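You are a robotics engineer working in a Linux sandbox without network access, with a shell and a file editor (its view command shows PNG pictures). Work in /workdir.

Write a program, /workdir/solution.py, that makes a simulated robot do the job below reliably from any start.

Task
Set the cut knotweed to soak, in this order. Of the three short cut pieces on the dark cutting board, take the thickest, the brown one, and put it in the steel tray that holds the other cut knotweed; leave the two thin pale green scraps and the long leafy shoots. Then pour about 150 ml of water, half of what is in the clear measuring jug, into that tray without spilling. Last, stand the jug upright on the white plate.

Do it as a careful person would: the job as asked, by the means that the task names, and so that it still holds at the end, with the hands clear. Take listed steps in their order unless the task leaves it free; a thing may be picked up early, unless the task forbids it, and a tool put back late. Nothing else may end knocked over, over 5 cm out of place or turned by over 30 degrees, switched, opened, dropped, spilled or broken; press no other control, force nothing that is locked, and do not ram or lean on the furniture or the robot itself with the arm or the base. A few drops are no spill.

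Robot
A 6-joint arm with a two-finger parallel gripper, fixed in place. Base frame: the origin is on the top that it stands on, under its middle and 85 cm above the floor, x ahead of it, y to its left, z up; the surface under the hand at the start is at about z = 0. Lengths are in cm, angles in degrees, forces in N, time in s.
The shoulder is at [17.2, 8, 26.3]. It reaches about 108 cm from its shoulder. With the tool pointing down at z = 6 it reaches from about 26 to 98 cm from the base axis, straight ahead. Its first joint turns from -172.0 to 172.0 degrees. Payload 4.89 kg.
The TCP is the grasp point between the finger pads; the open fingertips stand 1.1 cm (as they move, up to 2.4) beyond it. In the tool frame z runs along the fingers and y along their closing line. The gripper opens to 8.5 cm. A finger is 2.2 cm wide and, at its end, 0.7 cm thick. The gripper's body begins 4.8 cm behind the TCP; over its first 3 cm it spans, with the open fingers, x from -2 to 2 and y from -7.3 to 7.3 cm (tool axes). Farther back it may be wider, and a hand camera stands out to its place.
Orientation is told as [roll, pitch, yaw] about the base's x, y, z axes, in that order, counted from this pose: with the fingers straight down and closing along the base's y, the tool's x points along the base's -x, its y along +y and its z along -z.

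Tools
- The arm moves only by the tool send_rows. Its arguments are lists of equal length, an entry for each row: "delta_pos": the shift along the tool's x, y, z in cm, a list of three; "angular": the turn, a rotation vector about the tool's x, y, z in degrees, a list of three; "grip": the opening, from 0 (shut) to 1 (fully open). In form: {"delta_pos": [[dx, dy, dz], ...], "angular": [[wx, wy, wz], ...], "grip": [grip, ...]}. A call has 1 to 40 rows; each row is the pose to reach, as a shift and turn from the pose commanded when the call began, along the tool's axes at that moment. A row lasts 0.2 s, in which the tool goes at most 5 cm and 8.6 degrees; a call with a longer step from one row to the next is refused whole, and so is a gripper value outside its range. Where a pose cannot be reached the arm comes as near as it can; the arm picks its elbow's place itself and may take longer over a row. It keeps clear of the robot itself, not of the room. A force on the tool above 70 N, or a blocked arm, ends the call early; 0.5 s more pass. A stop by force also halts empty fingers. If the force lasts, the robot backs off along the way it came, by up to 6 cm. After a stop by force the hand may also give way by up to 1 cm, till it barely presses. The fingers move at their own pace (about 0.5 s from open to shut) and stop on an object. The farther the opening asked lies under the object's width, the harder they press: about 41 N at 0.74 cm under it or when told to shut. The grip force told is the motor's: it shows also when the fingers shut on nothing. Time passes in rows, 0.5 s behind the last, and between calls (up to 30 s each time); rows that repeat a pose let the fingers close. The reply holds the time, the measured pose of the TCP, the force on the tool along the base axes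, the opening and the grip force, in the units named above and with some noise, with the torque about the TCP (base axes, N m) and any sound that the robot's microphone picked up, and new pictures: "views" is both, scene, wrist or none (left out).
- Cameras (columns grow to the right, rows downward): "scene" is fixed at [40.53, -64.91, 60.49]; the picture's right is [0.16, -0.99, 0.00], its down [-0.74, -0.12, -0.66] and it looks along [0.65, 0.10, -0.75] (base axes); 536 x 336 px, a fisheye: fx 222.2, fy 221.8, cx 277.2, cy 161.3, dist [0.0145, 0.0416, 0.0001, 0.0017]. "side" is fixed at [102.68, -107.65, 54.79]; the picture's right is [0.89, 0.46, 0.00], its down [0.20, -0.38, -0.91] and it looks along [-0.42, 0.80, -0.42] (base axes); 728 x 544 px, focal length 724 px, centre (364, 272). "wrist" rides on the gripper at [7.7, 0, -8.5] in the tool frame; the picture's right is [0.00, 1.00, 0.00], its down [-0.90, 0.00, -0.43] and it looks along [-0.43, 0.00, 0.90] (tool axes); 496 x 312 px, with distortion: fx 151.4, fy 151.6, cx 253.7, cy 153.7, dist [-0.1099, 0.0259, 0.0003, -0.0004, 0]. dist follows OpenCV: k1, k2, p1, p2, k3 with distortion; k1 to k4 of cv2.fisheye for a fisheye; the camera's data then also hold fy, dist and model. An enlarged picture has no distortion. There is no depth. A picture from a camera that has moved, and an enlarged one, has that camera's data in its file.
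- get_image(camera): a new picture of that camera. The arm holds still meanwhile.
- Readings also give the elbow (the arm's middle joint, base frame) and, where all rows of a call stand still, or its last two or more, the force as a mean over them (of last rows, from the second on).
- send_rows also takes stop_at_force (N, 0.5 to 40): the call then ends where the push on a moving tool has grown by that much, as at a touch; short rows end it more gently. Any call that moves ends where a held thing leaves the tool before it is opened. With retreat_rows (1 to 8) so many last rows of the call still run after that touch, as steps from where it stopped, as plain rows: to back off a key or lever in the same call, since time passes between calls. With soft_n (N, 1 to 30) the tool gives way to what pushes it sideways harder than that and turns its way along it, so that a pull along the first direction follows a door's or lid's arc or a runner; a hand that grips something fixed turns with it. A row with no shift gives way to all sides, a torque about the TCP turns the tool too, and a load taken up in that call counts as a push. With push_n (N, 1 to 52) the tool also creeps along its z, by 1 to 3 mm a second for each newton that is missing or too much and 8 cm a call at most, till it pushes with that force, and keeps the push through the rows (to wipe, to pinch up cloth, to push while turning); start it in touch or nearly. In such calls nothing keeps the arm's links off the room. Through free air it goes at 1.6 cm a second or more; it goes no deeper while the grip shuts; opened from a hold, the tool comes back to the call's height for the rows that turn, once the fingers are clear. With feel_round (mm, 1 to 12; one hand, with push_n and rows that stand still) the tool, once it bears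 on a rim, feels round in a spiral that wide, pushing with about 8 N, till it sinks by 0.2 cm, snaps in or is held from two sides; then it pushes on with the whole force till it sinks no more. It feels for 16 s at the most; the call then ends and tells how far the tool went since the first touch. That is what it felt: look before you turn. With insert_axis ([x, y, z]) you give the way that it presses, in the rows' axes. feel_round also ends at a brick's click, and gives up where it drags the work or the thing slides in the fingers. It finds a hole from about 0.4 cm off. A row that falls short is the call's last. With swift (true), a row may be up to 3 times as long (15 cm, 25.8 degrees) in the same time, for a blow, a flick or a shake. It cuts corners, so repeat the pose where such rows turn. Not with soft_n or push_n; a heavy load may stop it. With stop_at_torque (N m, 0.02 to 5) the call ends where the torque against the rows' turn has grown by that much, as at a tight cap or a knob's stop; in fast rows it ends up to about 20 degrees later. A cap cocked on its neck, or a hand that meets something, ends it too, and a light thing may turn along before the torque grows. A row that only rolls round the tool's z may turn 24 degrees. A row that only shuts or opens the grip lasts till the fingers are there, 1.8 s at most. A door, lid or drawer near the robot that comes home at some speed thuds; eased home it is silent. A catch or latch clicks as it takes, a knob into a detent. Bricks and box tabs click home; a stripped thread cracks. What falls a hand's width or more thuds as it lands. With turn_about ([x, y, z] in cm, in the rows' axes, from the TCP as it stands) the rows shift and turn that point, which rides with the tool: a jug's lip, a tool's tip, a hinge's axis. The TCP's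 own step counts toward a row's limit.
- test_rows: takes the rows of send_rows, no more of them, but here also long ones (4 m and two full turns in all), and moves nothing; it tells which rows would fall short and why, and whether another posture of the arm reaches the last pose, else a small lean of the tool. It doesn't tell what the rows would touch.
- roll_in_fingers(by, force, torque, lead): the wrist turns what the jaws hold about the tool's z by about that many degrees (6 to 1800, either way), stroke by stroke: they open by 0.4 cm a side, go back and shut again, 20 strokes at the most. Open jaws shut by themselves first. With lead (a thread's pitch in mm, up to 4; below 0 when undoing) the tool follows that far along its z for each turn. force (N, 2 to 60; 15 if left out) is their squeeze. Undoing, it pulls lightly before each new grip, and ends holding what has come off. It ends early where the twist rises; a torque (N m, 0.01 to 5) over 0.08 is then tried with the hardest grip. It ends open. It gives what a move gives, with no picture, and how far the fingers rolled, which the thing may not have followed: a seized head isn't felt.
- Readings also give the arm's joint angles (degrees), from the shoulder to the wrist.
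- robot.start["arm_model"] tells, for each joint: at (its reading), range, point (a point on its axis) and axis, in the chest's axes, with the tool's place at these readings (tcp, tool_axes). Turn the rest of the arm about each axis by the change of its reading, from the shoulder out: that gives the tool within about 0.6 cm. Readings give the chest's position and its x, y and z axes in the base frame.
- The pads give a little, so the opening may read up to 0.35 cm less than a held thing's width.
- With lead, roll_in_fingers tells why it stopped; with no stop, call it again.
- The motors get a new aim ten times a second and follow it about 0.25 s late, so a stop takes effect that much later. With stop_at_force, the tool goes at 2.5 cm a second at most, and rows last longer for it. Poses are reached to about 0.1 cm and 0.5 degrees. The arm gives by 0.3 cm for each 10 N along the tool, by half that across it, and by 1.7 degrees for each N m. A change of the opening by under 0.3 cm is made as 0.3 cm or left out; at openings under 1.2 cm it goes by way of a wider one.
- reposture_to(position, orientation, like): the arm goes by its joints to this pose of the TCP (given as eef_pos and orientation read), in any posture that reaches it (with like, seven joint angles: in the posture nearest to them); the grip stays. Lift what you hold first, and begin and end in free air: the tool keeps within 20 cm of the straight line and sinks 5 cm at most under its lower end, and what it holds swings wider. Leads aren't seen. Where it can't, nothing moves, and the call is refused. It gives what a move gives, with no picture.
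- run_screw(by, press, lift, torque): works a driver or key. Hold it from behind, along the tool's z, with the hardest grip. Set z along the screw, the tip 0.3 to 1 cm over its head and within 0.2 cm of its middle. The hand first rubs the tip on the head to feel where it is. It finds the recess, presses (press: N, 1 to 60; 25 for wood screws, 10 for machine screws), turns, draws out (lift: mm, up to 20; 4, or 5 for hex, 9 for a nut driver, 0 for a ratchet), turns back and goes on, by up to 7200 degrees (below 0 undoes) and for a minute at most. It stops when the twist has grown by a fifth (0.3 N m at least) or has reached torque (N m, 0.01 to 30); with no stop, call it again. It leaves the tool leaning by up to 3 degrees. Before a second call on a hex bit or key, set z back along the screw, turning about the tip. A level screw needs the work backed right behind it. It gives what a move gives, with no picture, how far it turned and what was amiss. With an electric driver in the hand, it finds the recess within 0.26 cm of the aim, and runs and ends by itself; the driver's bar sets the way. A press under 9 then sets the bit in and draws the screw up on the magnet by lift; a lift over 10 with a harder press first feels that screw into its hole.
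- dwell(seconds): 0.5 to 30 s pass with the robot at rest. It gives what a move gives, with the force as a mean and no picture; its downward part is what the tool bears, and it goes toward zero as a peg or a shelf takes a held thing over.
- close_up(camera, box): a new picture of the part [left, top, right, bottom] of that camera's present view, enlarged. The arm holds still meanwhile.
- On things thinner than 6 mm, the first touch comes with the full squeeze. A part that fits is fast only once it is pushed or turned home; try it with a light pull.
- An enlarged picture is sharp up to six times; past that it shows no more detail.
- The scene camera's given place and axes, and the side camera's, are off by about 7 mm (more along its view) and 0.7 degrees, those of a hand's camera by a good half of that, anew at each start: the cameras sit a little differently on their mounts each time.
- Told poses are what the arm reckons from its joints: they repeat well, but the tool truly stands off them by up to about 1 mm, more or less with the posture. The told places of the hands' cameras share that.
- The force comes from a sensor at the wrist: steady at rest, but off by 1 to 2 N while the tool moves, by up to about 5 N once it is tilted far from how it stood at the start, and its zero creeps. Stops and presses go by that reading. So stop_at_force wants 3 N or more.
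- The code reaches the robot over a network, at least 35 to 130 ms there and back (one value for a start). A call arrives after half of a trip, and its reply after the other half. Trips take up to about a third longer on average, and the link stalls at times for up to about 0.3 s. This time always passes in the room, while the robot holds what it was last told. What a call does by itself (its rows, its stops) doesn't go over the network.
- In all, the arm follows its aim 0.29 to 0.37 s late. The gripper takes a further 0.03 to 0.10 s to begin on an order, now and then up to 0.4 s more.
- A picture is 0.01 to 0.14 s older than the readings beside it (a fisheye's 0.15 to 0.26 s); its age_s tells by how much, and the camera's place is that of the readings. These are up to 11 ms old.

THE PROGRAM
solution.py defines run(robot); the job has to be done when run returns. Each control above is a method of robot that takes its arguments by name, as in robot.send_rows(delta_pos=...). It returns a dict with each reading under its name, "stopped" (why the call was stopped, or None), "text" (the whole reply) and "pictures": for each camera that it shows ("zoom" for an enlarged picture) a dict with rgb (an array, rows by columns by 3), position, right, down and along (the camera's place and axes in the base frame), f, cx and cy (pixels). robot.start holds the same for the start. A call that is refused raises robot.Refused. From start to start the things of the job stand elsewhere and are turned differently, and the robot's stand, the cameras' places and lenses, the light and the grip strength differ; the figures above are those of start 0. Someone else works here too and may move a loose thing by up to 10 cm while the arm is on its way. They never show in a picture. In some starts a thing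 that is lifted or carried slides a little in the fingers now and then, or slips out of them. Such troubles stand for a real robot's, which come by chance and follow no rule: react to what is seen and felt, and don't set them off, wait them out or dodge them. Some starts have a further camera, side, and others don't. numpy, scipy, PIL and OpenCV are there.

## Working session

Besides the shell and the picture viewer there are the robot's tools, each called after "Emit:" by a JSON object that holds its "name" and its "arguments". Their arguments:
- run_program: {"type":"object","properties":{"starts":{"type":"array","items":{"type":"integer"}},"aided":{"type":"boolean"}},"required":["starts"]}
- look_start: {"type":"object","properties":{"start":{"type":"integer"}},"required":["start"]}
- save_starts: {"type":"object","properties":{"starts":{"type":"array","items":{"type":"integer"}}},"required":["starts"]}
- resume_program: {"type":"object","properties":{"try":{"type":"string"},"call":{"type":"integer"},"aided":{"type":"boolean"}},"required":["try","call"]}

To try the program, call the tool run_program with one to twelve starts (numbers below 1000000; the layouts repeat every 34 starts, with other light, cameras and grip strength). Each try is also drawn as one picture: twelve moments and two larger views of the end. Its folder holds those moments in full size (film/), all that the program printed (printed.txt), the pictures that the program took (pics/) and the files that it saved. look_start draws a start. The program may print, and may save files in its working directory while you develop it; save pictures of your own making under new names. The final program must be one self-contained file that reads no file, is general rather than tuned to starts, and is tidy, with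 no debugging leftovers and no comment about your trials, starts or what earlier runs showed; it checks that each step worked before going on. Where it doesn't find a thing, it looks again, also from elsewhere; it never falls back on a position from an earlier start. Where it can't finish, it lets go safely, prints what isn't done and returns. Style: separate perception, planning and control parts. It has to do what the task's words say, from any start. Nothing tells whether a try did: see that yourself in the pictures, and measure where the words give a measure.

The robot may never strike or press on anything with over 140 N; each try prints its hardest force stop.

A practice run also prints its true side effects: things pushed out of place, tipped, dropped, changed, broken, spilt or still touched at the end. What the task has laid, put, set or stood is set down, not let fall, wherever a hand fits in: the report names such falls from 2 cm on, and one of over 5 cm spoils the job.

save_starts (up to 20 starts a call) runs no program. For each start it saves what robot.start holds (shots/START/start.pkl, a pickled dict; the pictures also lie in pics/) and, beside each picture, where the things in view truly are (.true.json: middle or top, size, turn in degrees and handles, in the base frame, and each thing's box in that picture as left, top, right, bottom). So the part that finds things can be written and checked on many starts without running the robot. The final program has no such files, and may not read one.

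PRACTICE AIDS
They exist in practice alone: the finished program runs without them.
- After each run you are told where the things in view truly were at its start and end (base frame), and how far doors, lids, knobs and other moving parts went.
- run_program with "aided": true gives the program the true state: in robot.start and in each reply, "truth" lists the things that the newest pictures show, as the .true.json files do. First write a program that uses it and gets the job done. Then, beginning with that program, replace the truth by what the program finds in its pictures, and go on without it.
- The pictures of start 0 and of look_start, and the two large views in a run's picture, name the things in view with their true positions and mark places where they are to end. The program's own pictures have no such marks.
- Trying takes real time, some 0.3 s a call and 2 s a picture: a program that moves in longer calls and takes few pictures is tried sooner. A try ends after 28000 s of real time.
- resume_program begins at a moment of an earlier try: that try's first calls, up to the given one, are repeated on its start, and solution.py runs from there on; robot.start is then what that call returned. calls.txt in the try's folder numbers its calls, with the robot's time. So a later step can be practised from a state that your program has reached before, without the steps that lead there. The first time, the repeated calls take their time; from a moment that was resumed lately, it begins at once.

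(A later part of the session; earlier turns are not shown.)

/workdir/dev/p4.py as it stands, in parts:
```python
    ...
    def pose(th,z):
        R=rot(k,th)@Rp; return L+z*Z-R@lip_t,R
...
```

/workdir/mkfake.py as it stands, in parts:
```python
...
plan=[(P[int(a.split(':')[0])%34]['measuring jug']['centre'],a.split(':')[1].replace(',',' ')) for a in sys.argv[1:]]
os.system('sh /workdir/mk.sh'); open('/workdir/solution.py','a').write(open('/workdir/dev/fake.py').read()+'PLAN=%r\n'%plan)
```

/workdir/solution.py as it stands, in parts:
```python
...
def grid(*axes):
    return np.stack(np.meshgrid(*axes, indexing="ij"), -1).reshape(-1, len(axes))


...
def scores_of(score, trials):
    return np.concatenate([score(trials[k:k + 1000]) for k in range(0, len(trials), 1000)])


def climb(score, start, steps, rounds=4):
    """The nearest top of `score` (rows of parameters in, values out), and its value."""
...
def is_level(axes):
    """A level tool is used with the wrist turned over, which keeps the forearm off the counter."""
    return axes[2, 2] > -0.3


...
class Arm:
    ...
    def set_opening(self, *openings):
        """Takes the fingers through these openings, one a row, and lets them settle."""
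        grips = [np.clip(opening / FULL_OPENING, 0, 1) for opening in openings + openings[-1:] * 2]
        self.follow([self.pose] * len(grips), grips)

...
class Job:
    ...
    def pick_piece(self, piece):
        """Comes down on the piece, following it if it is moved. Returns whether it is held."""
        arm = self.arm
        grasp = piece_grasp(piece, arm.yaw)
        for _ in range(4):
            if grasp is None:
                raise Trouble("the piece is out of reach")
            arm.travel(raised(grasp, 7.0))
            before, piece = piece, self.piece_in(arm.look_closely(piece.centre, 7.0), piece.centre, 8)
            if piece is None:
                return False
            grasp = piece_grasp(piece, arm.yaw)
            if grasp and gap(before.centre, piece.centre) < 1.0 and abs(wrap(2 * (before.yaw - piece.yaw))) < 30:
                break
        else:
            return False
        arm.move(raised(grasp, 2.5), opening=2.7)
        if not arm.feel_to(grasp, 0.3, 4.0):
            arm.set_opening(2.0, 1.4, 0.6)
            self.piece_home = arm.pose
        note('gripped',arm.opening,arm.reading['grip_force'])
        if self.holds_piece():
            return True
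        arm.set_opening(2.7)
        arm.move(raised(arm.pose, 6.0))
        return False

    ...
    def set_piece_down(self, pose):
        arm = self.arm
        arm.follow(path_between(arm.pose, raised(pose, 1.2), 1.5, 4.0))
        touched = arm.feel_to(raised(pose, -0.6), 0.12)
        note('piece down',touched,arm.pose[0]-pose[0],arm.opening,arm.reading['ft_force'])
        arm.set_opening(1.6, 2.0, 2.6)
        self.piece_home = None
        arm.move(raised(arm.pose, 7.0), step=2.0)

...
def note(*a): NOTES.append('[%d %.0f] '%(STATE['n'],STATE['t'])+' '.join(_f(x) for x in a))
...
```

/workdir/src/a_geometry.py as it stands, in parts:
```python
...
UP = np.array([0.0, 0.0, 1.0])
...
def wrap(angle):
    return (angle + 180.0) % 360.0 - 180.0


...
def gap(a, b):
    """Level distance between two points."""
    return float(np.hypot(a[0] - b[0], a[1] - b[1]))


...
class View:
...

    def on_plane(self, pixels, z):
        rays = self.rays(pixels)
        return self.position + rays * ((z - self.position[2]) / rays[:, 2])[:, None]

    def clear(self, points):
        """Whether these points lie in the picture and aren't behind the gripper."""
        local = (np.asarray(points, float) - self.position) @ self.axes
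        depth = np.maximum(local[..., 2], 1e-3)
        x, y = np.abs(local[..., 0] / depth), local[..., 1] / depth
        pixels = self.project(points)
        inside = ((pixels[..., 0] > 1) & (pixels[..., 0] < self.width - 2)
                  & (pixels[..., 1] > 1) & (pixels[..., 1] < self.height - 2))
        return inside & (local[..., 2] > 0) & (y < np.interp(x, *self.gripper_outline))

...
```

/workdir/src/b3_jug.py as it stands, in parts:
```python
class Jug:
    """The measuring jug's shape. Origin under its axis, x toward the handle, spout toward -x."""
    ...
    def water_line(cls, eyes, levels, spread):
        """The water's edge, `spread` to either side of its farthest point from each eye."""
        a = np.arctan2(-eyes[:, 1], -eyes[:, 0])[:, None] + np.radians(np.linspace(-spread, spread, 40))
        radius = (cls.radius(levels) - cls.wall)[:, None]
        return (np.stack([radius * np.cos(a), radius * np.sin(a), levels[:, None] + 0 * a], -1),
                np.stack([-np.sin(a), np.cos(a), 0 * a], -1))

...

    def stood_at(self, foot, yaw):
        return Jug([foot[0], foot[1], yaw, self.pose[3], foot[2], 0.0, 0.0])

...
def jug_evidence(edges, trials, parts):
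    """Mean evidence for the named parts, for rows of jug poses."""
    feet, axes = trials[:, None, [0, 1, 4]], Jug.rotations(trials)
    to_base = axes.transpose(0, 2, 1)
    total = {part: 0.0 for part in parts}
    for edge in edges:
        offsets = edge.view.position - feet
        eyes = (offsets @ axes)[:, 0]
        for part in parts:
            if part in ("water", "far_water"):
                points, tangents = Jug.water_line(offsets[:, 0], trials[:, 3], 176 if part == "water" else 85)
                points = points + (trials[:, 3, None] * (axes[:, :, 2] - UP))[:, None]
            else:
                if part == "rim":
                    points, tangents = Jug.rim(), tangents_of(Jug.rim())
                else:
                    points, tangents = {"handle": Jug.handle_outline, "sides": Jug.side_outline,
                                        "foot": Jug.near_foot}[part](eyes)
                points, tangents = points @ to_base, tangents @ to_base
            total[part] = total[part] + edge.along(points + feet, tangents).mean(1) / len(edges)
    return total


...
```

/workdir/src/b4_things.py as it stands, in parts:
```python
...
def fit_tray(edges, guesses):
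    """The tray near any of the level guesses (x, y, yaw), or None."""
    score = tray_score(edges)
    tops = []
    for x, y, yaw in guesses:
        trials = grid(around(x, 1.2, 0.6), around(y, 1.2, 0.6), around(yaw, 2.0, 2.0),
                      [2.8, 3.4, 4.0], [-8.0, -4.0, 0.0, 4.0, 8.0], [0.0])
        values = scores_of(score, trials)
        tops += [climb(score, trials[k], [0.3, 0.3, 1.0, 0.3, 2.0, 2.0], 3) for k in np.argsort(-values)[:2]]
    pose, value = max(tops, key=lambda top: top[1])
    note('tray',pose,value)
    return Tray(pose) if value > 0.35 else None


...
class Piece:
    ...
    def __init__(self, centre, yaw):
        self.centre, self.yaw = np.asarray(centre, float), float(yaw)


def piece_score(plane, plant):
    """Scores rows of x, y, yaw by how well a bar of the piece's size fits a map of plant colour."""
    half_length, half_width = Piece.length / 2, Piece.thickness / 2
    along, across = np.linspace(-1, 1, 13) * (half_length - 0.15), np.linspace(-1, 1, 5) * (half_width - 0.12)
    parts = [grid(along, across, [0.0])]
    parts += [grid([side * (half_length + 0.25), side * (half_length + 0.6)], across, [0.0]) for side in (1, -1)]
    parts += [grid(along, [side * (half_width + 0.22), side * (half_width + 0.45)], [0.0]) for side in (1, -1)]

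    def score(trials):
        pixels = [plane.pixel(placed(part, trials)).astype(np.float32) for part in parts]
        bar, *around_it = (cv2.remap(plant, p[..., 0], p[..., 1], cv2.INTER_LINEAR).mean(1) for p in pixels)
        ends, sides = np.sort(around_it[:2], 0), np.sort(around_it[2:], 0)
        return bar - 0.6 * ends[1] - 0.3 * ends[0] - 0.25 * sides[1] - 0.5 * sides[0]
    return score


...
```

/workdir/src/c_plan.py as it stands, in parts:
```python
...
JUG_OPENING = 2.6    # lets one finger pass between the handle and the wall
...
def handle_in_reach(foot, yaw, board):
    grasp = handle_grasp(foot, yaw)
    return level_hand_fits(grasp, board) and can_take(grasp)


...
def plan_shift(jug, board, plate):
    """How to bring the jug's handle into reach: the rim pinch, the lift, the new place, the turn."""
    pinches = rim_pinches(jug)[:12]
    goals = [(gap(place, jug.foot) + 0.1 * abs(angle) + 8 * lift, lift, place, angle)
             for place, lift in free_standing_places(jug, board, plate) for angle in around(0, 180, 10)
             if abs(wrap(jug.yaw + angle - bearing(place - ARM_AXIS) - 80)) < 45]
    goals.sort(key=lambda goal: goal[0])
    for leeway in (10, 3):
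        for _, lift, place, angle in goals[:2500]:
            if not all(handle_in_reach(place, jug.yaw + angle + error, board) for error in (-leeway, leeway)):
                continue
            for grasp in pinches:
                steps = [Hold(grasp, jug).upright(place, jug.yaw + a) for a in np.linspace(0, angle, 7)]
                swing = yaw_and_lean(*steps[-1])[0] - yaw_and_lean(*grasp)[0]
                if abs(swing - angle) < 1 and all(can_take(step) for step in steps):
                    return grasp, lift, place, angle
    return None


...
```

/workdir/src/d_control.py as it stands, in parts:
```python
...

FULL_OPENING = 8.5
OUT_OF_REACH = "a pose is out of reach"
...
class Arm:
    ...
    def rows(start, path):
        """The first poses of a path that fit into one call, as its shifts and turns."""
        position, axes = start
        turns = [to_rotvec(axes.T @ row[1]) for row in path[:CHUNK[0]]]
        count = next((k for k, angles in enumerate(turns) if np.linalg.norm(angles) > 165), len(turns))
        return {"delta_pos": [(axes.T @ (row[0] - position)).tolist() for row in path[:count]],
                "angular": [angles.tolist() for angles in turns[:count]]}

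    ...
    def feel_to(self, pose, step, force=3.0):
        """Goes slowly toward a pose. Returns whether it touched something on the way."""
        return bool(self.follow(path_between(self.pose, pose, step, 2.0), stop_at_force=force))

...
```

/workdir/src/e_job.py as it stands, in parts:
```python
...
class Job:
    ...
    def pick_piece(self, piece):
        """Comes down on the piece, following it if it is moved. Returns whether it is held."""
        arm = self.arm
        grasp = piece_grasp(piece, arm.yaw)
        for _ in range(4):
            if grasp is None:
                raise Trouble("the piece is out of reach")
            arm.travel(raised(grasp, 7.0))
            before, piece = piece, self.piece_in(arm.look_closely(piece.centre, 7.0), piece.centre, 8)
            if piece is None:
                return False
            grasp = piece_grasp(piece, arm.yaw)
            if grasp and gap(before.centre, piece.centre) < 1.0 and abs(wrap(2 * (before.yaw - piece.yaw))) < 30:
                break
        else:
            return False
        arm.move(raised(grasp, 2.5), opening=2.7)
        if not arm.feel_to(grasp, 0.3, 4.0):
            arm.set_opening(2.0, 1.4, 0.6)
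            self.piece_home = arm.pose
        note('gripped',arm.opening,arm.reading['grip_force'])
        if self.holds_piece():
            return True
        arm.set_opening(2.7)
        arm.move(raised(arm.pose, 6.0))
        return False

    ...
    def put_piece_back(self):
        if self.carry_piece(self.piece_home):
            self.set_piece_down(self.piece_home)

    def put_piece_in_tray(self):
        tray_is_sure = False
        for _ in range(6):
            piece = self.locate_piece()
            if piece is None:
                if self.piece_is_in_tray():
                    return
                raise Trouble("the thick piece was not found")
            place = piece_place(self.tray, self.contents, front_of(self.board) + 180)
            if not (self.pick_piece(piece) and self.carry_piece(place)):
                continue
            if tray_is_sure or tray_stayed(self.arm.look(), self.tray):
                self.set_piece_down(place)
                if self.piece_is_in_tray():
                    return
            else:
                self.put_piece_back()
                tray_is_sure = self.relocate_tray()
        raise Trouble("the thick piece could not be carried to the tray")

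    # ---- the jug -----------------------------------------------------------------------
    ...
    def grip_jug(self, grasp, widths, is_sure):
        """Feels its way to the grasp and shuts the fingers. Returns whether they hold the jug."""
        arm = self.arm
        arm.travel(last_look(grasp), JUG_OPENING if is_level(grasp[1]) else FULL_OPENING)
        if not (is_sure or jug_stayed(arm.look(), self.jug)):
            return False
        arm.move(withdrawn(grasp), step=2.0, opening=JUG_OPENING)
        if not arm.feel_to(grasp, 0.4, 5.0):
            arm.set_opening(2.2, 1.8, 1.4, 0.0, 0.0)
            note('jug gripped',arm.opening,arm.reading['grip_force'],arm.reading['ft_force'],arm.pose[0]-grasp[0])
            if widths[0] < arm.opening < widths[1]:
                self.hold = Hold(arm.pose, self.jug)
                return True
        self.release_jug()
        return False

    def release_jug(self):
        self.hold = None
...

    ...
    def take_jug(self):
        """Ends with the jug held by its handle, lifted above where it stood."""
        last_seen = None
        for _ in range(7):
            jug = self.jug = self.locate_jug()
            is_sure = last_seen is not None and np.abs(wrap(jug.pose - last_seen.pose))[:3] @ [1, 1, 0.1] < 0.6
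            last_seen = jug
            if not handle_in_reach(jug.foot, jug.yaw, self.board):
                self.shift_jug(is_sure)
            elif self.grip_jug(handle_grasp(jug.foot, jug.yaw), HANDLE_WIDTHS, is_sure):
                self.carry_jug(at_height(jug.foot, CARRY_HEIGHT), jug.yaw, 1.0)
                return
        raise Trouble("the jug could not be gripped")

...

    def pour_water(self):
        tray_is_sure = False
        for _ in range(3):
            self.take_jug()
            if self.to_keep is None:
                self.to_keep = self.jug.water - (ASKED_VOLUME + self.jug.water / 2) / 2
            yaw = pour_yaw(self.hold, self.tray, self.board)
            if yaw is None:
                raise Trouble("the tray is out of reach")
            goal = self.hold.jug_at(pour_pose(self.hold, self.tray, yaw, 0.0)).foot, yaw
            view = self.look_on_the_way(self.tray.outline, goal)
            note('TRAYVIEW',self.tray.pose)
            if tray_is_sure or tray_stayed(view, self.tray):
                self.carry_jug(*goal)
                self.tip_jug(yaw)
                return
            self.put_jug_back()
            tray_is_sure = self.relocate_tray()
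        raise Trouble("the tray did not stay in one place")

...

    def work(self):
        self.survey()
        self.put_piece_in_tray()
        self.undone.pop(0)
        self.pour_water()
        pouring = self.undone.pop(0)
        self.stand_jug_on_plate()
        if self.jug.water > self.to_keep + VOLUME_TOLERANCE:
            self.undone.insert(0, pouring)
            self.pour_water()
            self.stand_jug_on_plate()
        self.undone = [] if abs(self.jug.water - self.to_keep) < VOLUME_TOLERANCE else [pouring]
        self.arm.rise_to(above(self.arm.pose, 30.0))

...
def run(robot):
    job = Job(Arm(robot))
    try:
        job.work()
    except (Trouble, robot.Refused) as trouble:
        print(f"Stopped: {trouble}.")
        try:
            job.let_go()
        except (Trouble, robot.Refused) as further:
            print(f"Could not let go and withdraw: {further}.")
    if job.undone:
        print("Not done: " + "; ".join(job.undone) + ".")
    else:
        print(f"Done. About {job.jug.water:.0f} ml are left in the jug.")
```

```bash
cd /workdir && sed -n '/FAKE jug_late/,$p' runs/021_start39/notes.txt | grep -vE 'VIEW' | cut -c1-130; echo; grep -E 'FAKE|STOP|piece|down|jug \[' runs/021_start41/notes.txt | cut -c1-120; echo; grep -E 'FAKE|STOP|gripped|jug \[' runs/021_start45/notes.txt | cut -c1-120
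```

```text
[83 147] FAKE jug_late
[90 165] jug gripped 0.00 17.70 (-0.10 -0.20 -1.90) [-0.02  0.06 -0.04]
[102 188] jug [ 69.91 -63.23  49.62   4.4    0.  ] 0.40 0.31 307.37
[102 188] shift 1.50 [-2.  0.  0.] 0 lean 3.50
[104 193] jug stayed [0.05 0.05 0.  ] 0.37
[107 200] jug gripped 0.37 18.60 (0.20 0.10 0.00) [0.   0.01 0.  ]
[111 207] jug down True [-0.    0.1   0.18] 0.37 (0.30 0.00 -4.60)
[120 223] jug [ 67.74 -63.16  48.75   4.4    0.  ] 0.43 0.31 307.37
[125 233] jug stayed [-0.05 -0.15  0.  ] 0.26
[128 240] jug gripped 0.96 21.70 (0.40 0.40 -1.90) [-0.03  0.02 -0.06]
[131 251] tray stayed 0.80 0.37
[132 259] pour 307.37 155.53 55.20 68.15
[136 278]    tipped [ 0.18 -0.05 -0.29] tilt 68 vs 67.90 yaw 7.23 open 0.93
[139 290] plate [ 44.55 -42.14   0.  ] 1.05
[139 290] FAKE plate_late
[142 302] jug down True [-0.09 -0.04  1.03] 0.93 (0.90 1.00 -1.10)
[154 325] plate [ 45.1  -42.09   0.  ] 0.74
[154 325] jug [ 48.01 -45.17  37.37   3.04   0.65] 0.23 0.22 199.02
[160 333] jug [ 48.04 -45.14  37.25   3.04   0.65] 0.23 0.22 199.02
[164 340] plate [ 45.1  -42.09   0.  ] 0.98
[164 340] water ((48.55 -46.14)) [0.08]
[170 348] jug [ 47.93 -45.14  36.     3.67   0.  ] 0.20 0.19 248.71
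[174 354] plate [ 45.1  -42.09   0.  ] 0.97
[174 354] water ((48.05 -45.64)) [0.08]
[180 362] jug [ 47.98 -45.14  37.12   3.07   0.65] 0.23 0.22 201.37
[186 371] plate [ 45.15 -42.14   0.  ] 0.83
[186 371] water ((48.05 -45.64) (78.05 0.36)) [0.07 0.02]
[192 380] jug [ 48.01 -45.14  37.12   3.07   0.65] 0.23 0.21 201.37
[198 389] jug [  78.29    3.96 -153.62   -0.06    0.  ] 0.07 0.07 -33.18

[15 26] piece [ 53.07 -10.83 173.  ] 0.75 0.43
[18 30] piece [ 53.19 -10.96 172.62] 0.88 0.46
[23 39] FAKE piece_slip
[30 50] piece [ 56.01 -10.43 141.88] 0.72 0.43
[33 56] piece [ 56.06 -10.58 142.25] 0.84 0.45
[42 74] piece down True [ 0.02 -0.03  0.03] 1.32 (0.10 0.60 1.00)
[47 81] piece [75.63  5.18 36.25] 0.71 0.00
[57 95] jug [ 73.41 -68.89 145.62   4.34   0.  ] 0.45 0.33 302.51
[63 107] FAKE rim_slip
[76 128] jug [ 73.54 -68.42 147.62   4.37   0.  ] 0.44 0.32 304.94
[85 153] jug down True [-0.05 -0.07  0.02] 0.43 (0.40 0.70 -2.00)
[94 167] jug [ 65.64 -64.62  68.38   4.33   0.  ] 0.42 0.32 301.70
[106 203] FAKE short
[116 246] jug down True [-0.04 -0.    0.07] 0.96 (-3.60 3.00 -4.50)
[129 274] jug [ 32.14 -30.78   9.13   3.     0.65] 0.40 0.33 195.89
[137 291] jug [ 32.11 -30.8    9.12   2.97   0.65] 0.40 0.32 193.55
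[159 371] jug down True [ 0.01 -0.04  0.1 ] 0.96 (-3.40 3.10 -4.50)
[172 399] jug [ 32.18 -30.94   7.65   2.34   0.65] 0.40 0.32 144.81

[21 38] gripped 1.33 23.50
[42 69] jug [ 72.59 -56.72 -44.     4.4    0.  ] 0.36 0.30 307.37
[42 69] FAKE rim_late
[46 79] jug gripped 0.36 36.00 (0.20 -1.10 0.00) [ 0.01 -0.06 -0.06]
[60 108] jug [ 70.55 -56.62  43.62   4.4    0.  ] 0.43 0.29 307.37
[65 120] jug gripped 0.32 35.80 (0.10 -1.90 0.30) [-0.03 -0.04 -0.05]
[78 144] jug [ 70.51 -56.56  64.38   4.43   0.  ] 0.42 0.31 309.81
[86 161] jug gripped 0.95 40.20 (-3.20 0.10 3.80) [-0.05  0.01 -0.03]
[97 210] FAKE plate_none
[117 253] jug [ 70.56 -56.53  64.75   2.5    0.  ] 0.42 0.32 157.11
[125 270] jug gripped 0.95 39.70 (-2.30 -1.00 2.90) [-0.09 -0.    0.  ]
[143 314] jug [ 42.36 -46.24  25.86   2.4    0.65] 0.42 0.00 149.41
```

```bash
cd /workdir && for f in runs/0[12]*/notes.txt; do grep -m1 -E '\] jug \[' $f | awk -v f=$f '{printf "%s:%.0f ", substr(f,15,2), $NF}'; done; echo; cat > mkfinal.py <<'E'
import glob,re,ast
s=''.join(open(f).read().strip('\n')+'\n\n\n' for f in sorted(glob.glob('/workdir/src/*.py'))).rstrip()+'\n'
s=s.replace("        touched = arm.feel_to(","        arm.feel_to(")
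s=''.join(l for l in s.splitlines(True) if not re.match(r'\s*(note|probe|after_rows)\(',l)).replace('CHUNK[0]','MOST_ROWS')
ast.parse(s); assert 'note(' not in s and 'touched =' not in s
open('/workdir/solution.py','w').write(s); print(len(s.splitlines()),'lines; longest',max(map(len,s.splitlines())))
E
sed -i 's/^FULL_OPENING = 8.5$/FULL_OPENING = 8.5\nMOST_ROWS = 40/' src/d_control.py; python3 mkfinal.py; python3 -m pyflakes solution.py 2>&1 | head; python3 - <<'E'
import re
s=open('/workdir/solution.py').read()
for n in set(re.findall(r'^\s*(?:def|class) (\w+)',s,re.M))|set(re.findall(r'^([A-Z_]+) =',s,re.M)):
    if len(re.findall(r'\b'+n+r'\b',s))<2: print('unused',n)
for k,l in enumerate(s.splitlines()):
    if len(l)>108: print(k+1,len(l),l.strip()[:70])
E
```

```text
39:310 44:302 46:299 47:303 48:302 49:300 50:299 51:304 52:308 53:307 48:302 49:305 51:304 54:307 55:304 36:311 49:304 55:304 56:310 36:310 49:304 50:299 51:304 54:303 55:309 38:304 39:307 41:303 42:307 45:307 
1654 lines; longest 113
python3.13: No module named pyflakes
unused on_plane
459 110 points, tangents = Jug.water_line(offsets[:, 0], trials[:, 3], 176 if 
612 109 tops += [climb(score, trials[k], [0.3, 0.3, 1.0, 0.3, 2.0, 2.0], 3) fo
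693 110 along, across = np.linspace(-1, 1, 13) * (half_length - 0.15), np.lins
695 113 parts += [grid([side * (half_length + 0.25), side * (half_length + 0.6
696 111 parts += [grid(along, [side * (half_width + 0.22), side * (half_width 
982 110 if not all(handle_in_reach(place, jug.yaw + angle + error, board) for 
1401 113 if grasp and gap(before.centre, piece.centre) < 1.0 and abs(wrap(2 * (
1534 111 is_sure = last_seen is not None and np.abs(wrap(jug.pose - last_seen.p
```

```bash
cd /workdir && python3 - <<'E'
def sub(p,*pairs):
    s=open(p).read()
    for a,b in pairs:
        assert a in s,(p,a)
        s=s.replace(a,b)
    open(p,'w').write(s)
s=open('src/a_geometry.py').read()
sub('src/a_geometry.py',(s[s.index("    def on_plane"):s.index("    def clear(self")],""))
sub('src/b3_jug.py',
("""                points, tangents = Jug.water_line(offsets[:, 0], trials[:, 3], 176 if part == "water" else 85)
                points = points + (trials[:, 3, None] * (axes[:, :, 2] - UP))[:, None]
""","""                spread = 176 if part == "water" else 85
                points, tangents = Jug.water_line(offsets[:, 0], trials[:, 3], spread)
"""))
sub('src/b4_things.py',
("""        values = scores_of(score, trials)
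        tops += [climb(score, trials[k], [0.3, 0.3, 1.0, 0.3, 2.0, 2.0], 3) for k in np.argsort(-values)[:2]]
""","""        best = np.argsort(-scores_of(score, trials))[:2]
        tops += [climb(score, trials[k], [0.3, 0.3, 1.0, 0.3, 2.0, 2.0], 3) for k in best]
"""),
("""    along, across = np.linspace(-1, 1, 13) * (half_length - 0.15), np.linspace(-1, 1, 5) * (half_width - 0.12)
    parts = [grid(along, across, [0.0])]
    parts += [grid([side * (half_length + 0.25), side * (half_length + 0.6)], across, [0.0]) for side in (1, -1)]
    parts += [grid(along, [side * (half_width + 0.22), side * (half_width + 0.45)], [0.0]) for side in (1, -1)]
""","""    along = np.linspace(-1, 1, 13) * (half_length - 0.15)
    across = np.linspace(-1, 1, 5) * (half_width - 0.12)
    past_ends, past_sides = half_length + np.array([0.25, 0.6]), half_width + np.array([0.22, 0.45])
    parts = [grid(x, y, [0.0]) for x, y in ((along, across), (past_ends, across), (-past_ends, across),
                                            (along, past_sides), (along, -past_sides))]
"""))
sub('src/c_plan.py',
("""            if not all(handle_in_reach(place, jug.yaw + angle + error, board) for error in (-leeway, leeway)):
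""","""            if not all(handle_in_reach(place, jug.yaw + angle + off, board) for off in (-leeway, leeway)):
"""))
sub('src/b4_things.py',
("""        self.centre, self.yaw = np.asarray(centre, float), float(yaw)
""","""        self.centre, self.yaw = np.asarray(centre, float), float(yaw)

    def lies_like(self, other):
        return gap(self.centre, other.centre) < 1.0 and abs(wrap(2 * (self.yaw - other.yaw))) < 30
"""))
sub('src/b3_jug.py',
("""    def stood_at(self, foot, yaw):""","""    def stands_like(self, other):
        return gap(self.foot, other.foot) < 0.4 and abs(wrap(self.yaw - other.yaw)) < 3

    def stood_at(self, foot, yaw):"""))
sub('src/e_job.py',
("if grasp and gap(before.centre, piece.centre) < 1.0 and abs(wrap(2 * (before.yaw - piece.yaw))) < 30:","if grasp and piece.lies_like(before):"),
("""            is_sure = last_seen is not None and np.abs(wrap(jug.pose - last_seen.pose))[:3] @ [1, 1, 0.1] < 0.6
            last_seen = jug
""","""            is_sure, last_seen = last_seen is not None and jug.stands_like(last_seen), jug
"""),
("""        \"\"\"Feels its way to the grasp and shuts the fingers. Returns whether they hold the jug.\"\"\"
""","""        \"\"\"Feels its way to the grasp and shuts the fingers. Returns whether they hold the jug.

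        A last look makes sure that the jug is still there, unless it was found there twice.
        \"\"\"
"""),
("""            self.put_piece_back()
        self.arm.set_opening(max(self.arm.opening, JUG_OPENING))
""","""            self.put_piece_back()
        elif is_level(self.arm.pose[1]):
            self.release_jug()
"""),
("    except (Trouble, robot.Refused) as trouble:\n","    except Exception as trouble:    # whatever went wrong, nothing may stay in the hand\n"),
("""    def put_piece_in_tray(self):
""","""    def put_piece_in_tray(self):
        \"\"\"Ends with the piece seen lying in the tray.\"\"\"
"""),
("""    def pour_water(self):
""","""    def pour_water(self):
        \"\"\"Takes the jug to the tray and pours, once the tray is seen to be where it was found.\"\"\"
"""),
("""    def work(self):
""","""    def work(self):
        \"\"\"The three steps. The water is measured again on the plate, and a short pour is made up.\"\"\"
"""))
E
python3 mkfinal.py; sed -n '/^# Control/,/^# The job/p' solution.py | head -150
```

```text
1663 lines; longest 108
# Control
# ======================================================================================

FULL_OPENING = 8.5
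MOST_ROWS = 40
OUT_OF_REACH = "a pose is out of reach"


class Trouble(Exception):
    """A step didn't work."""


class OutOfReach(Trouble):
    """The arm fell short of a pose."""


class Arm:
    """Moves the tool by poses in the base frame, and takes pictures with the hand camera."""

    def __init__(self, robot):
        self.robot = robot
        self.grip = min(robot.start["opening"] / FULL_OPENING, 1.0)
        self.mount = np.zeros(6)
        self.take_reading(robot.start)
        self.camera = View(robot.start["pictures"]["wrist"], opening=1.0).in_frame(self.pose)

    def take_reading(self, reading):
        self.reading = reading
        self.opening = reading["opening"]
        axes = Rotation.from_euler("xyz", reading["orientation"], degrees=True).as_matrix() @ TOOL_DOWN
        self.pose = (np.array(reading["eef_pos"], float), axes)
        self.angles = np.delete(reading["joint angles"], 2)     # the third one is no real joint

    @property
    def yaw(self):
        return bearing(-self.pose[1][:, 0])

    @staticmethod
    def rows(start, path):
        """The first poses of a path that fit into one call, as its shifts and turns."""
        position, axes = start
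        turns = [to_rotvec(axes.T @ row[1]) for row in path[:MOST_ROWS]]
        count = next((k for k, angles in enumerate(turns) if np.linalg.norm(angles) > 165), len(turns))
        return {"delta_pos": [(axes.T @ (row[0] - position)).tolist() for row in path[:count]],
                "angular": [angles.tolist() for angles in turns[:count]]}

    def follow(self, path, grips=None, **options):
        """Goes through these poses, one a row. Returns why it was stopped, or None."""
        grips = [self.grip] * len(path) if grips is None else [float(grip) for grip in grips]
        start = self.pose
        while path:
            rows = self.rows(start, path)
            count = len(rows["angular"])
            self.take_reading(self.robot.send_rows(**rows, grip=grips[:count], **options))
            self.grip = grips[count - 1]
            if self.reading["stopped"]:
                return self.reading["stopped"]
            if "out of reach" in self.reading["text"]:
                return OUT_OF_REACH
            start, path, grips = path[count - 1], path[count:], grips[count:]
        return None

    def go(self, path, opening=None):
        """Follows a path that has to be free."""
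        stopped = self.follow(path, None if opening is None else [opening / FULL_OPENING] * len(path))
        if stopped:
            raise (OutOfReach if stopped == OUT_OF_REACH else Trouble)(f"the arm was stopped: {stopped}")

    def move(self, pose, step=4.0, turn_step=8.0, opening=None, **shape):
        self.go(path_between(self.pose, pose, step, turn_step, **shape) + [pose], opening)

    def rise_to(self, pose):
        if pose[0][2] > self.pose[0][2] + 0.3:
            self.move(pose)

    def swing_to(self, pose):
        """Goes to a high pose by the joints, and turns the wrist over on the way if it has to."""
        goal = solve_arm(*pose)[0]
        before, after = (WRIST_TURNOVER * [1, 1, 1, 1, np.sign(q[4]), 1] for q in (self.angles, goal))
        self.rise_to(above(self.pose))
        self.go(path_by_joints(self.angles, before))
        if before[4] != after[4]:
            position, axes = tool_pose_of(after)
            orientation = Rotation.from_matrix(axes @ TOOL_DOWN.T).as_euler("xyz", degrees=True)
            self.take_reading(self.robot.reposture_to(
                position=position.tolist(), orientation=orientation.tolist(),
                like=np.insert(after, 2, 0.0).tolist()))
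            if self.angles[4] * after[4] < 0:
                raise Trouble("the wrist did not turn over")
        self.go(path_by_joints(self.angles, goal))

    def cross_to(self, pose, opening):
        """Goes to above a pose by straight lines. Returns whether the arm could follow them."""
        first, *legs = route(self.pose, pose)
        try:
            self.rise_to(first)
            for leg in legs:
                self.move(leg, opening=opening)
        except OutOfReach:
            return False
        return True

    def travel(self, pose, opening=FULL_OPENING):
        """Goes to a pose with an empty hand, above everything on the counter."""
        if is_level(pose[1]) != (self.angles[4] < 0) or not self.cross_to(pose, opening):
            self.swing_to(above(pose))
        if np.linalg.norm(pose[0] - self.pose[0]) > 0.3 or abs(self.opening - opening) > 0.3:
            self.move(pose, opening=opening)

    def feel_to(self, pose, step, force=3.0):
        """Goes slowly toward a pose. Returns whether it touched something on the way."""
        return bool(self.follow(path_between(self.pose, pose, step, 2.0), stop_at_force=force))

    def set_opening(self, *openings):
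        """Takes the fingers through these openings, one a row, and lets them settle."""
        grips = [np.clip(opening / FULL_OPENING, 0, 1) for opening in openings + openings[-1:] * 2]
        self.follow([self.pose] * len(grips), grips)

    def rest(self, seconds):
        self.take_reading(self.robot.dwell(seconds=seconds))

    def look(self):
        picture = self.robot.get_image(camera="wrist")["pictures"]["wrist"]
        return View(picture, self.mount, self.opening)

    def look_closely(self, target, radius):
        """An enlarged picture that shows at least `radius` around the target."""
        view, target = self.camera, self.pose[1].T @ (target - self.pose[0])
        size = np.array([view.width, view.height])
        share = np.clip(2 * view.focal[1] * radius / np.linalg.norm(target - view.position) / view.height,
                        0.17, 0.99)
        half = share * size / 2
        middle = np.clip(view.project(target), half, size - half)
        box = [int(edge) for edge in (*(middle - half), *(middle + half))]
        picture = self.robot.close_up(camera="wrist", box=box)["pictures"]["zoom"]
        return View(picture, self.mount, self.opening)

    def look_from(self, target, azimuth, slant, distance, radius=None):
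        """Goes to a viewpoint and takes a picture, enlarged if a radius is given."""
        pose = view_pose(target, azimuth, slant, distance)
        if pose is None:
            return None
        try:
            self.travel(pose)
        except OutOfReach:
            pass    # the camera's pose is known wherever it came to rest
        return self.look() if radius is None else self.look_closely(target, radius)


# ======================================================================================
```

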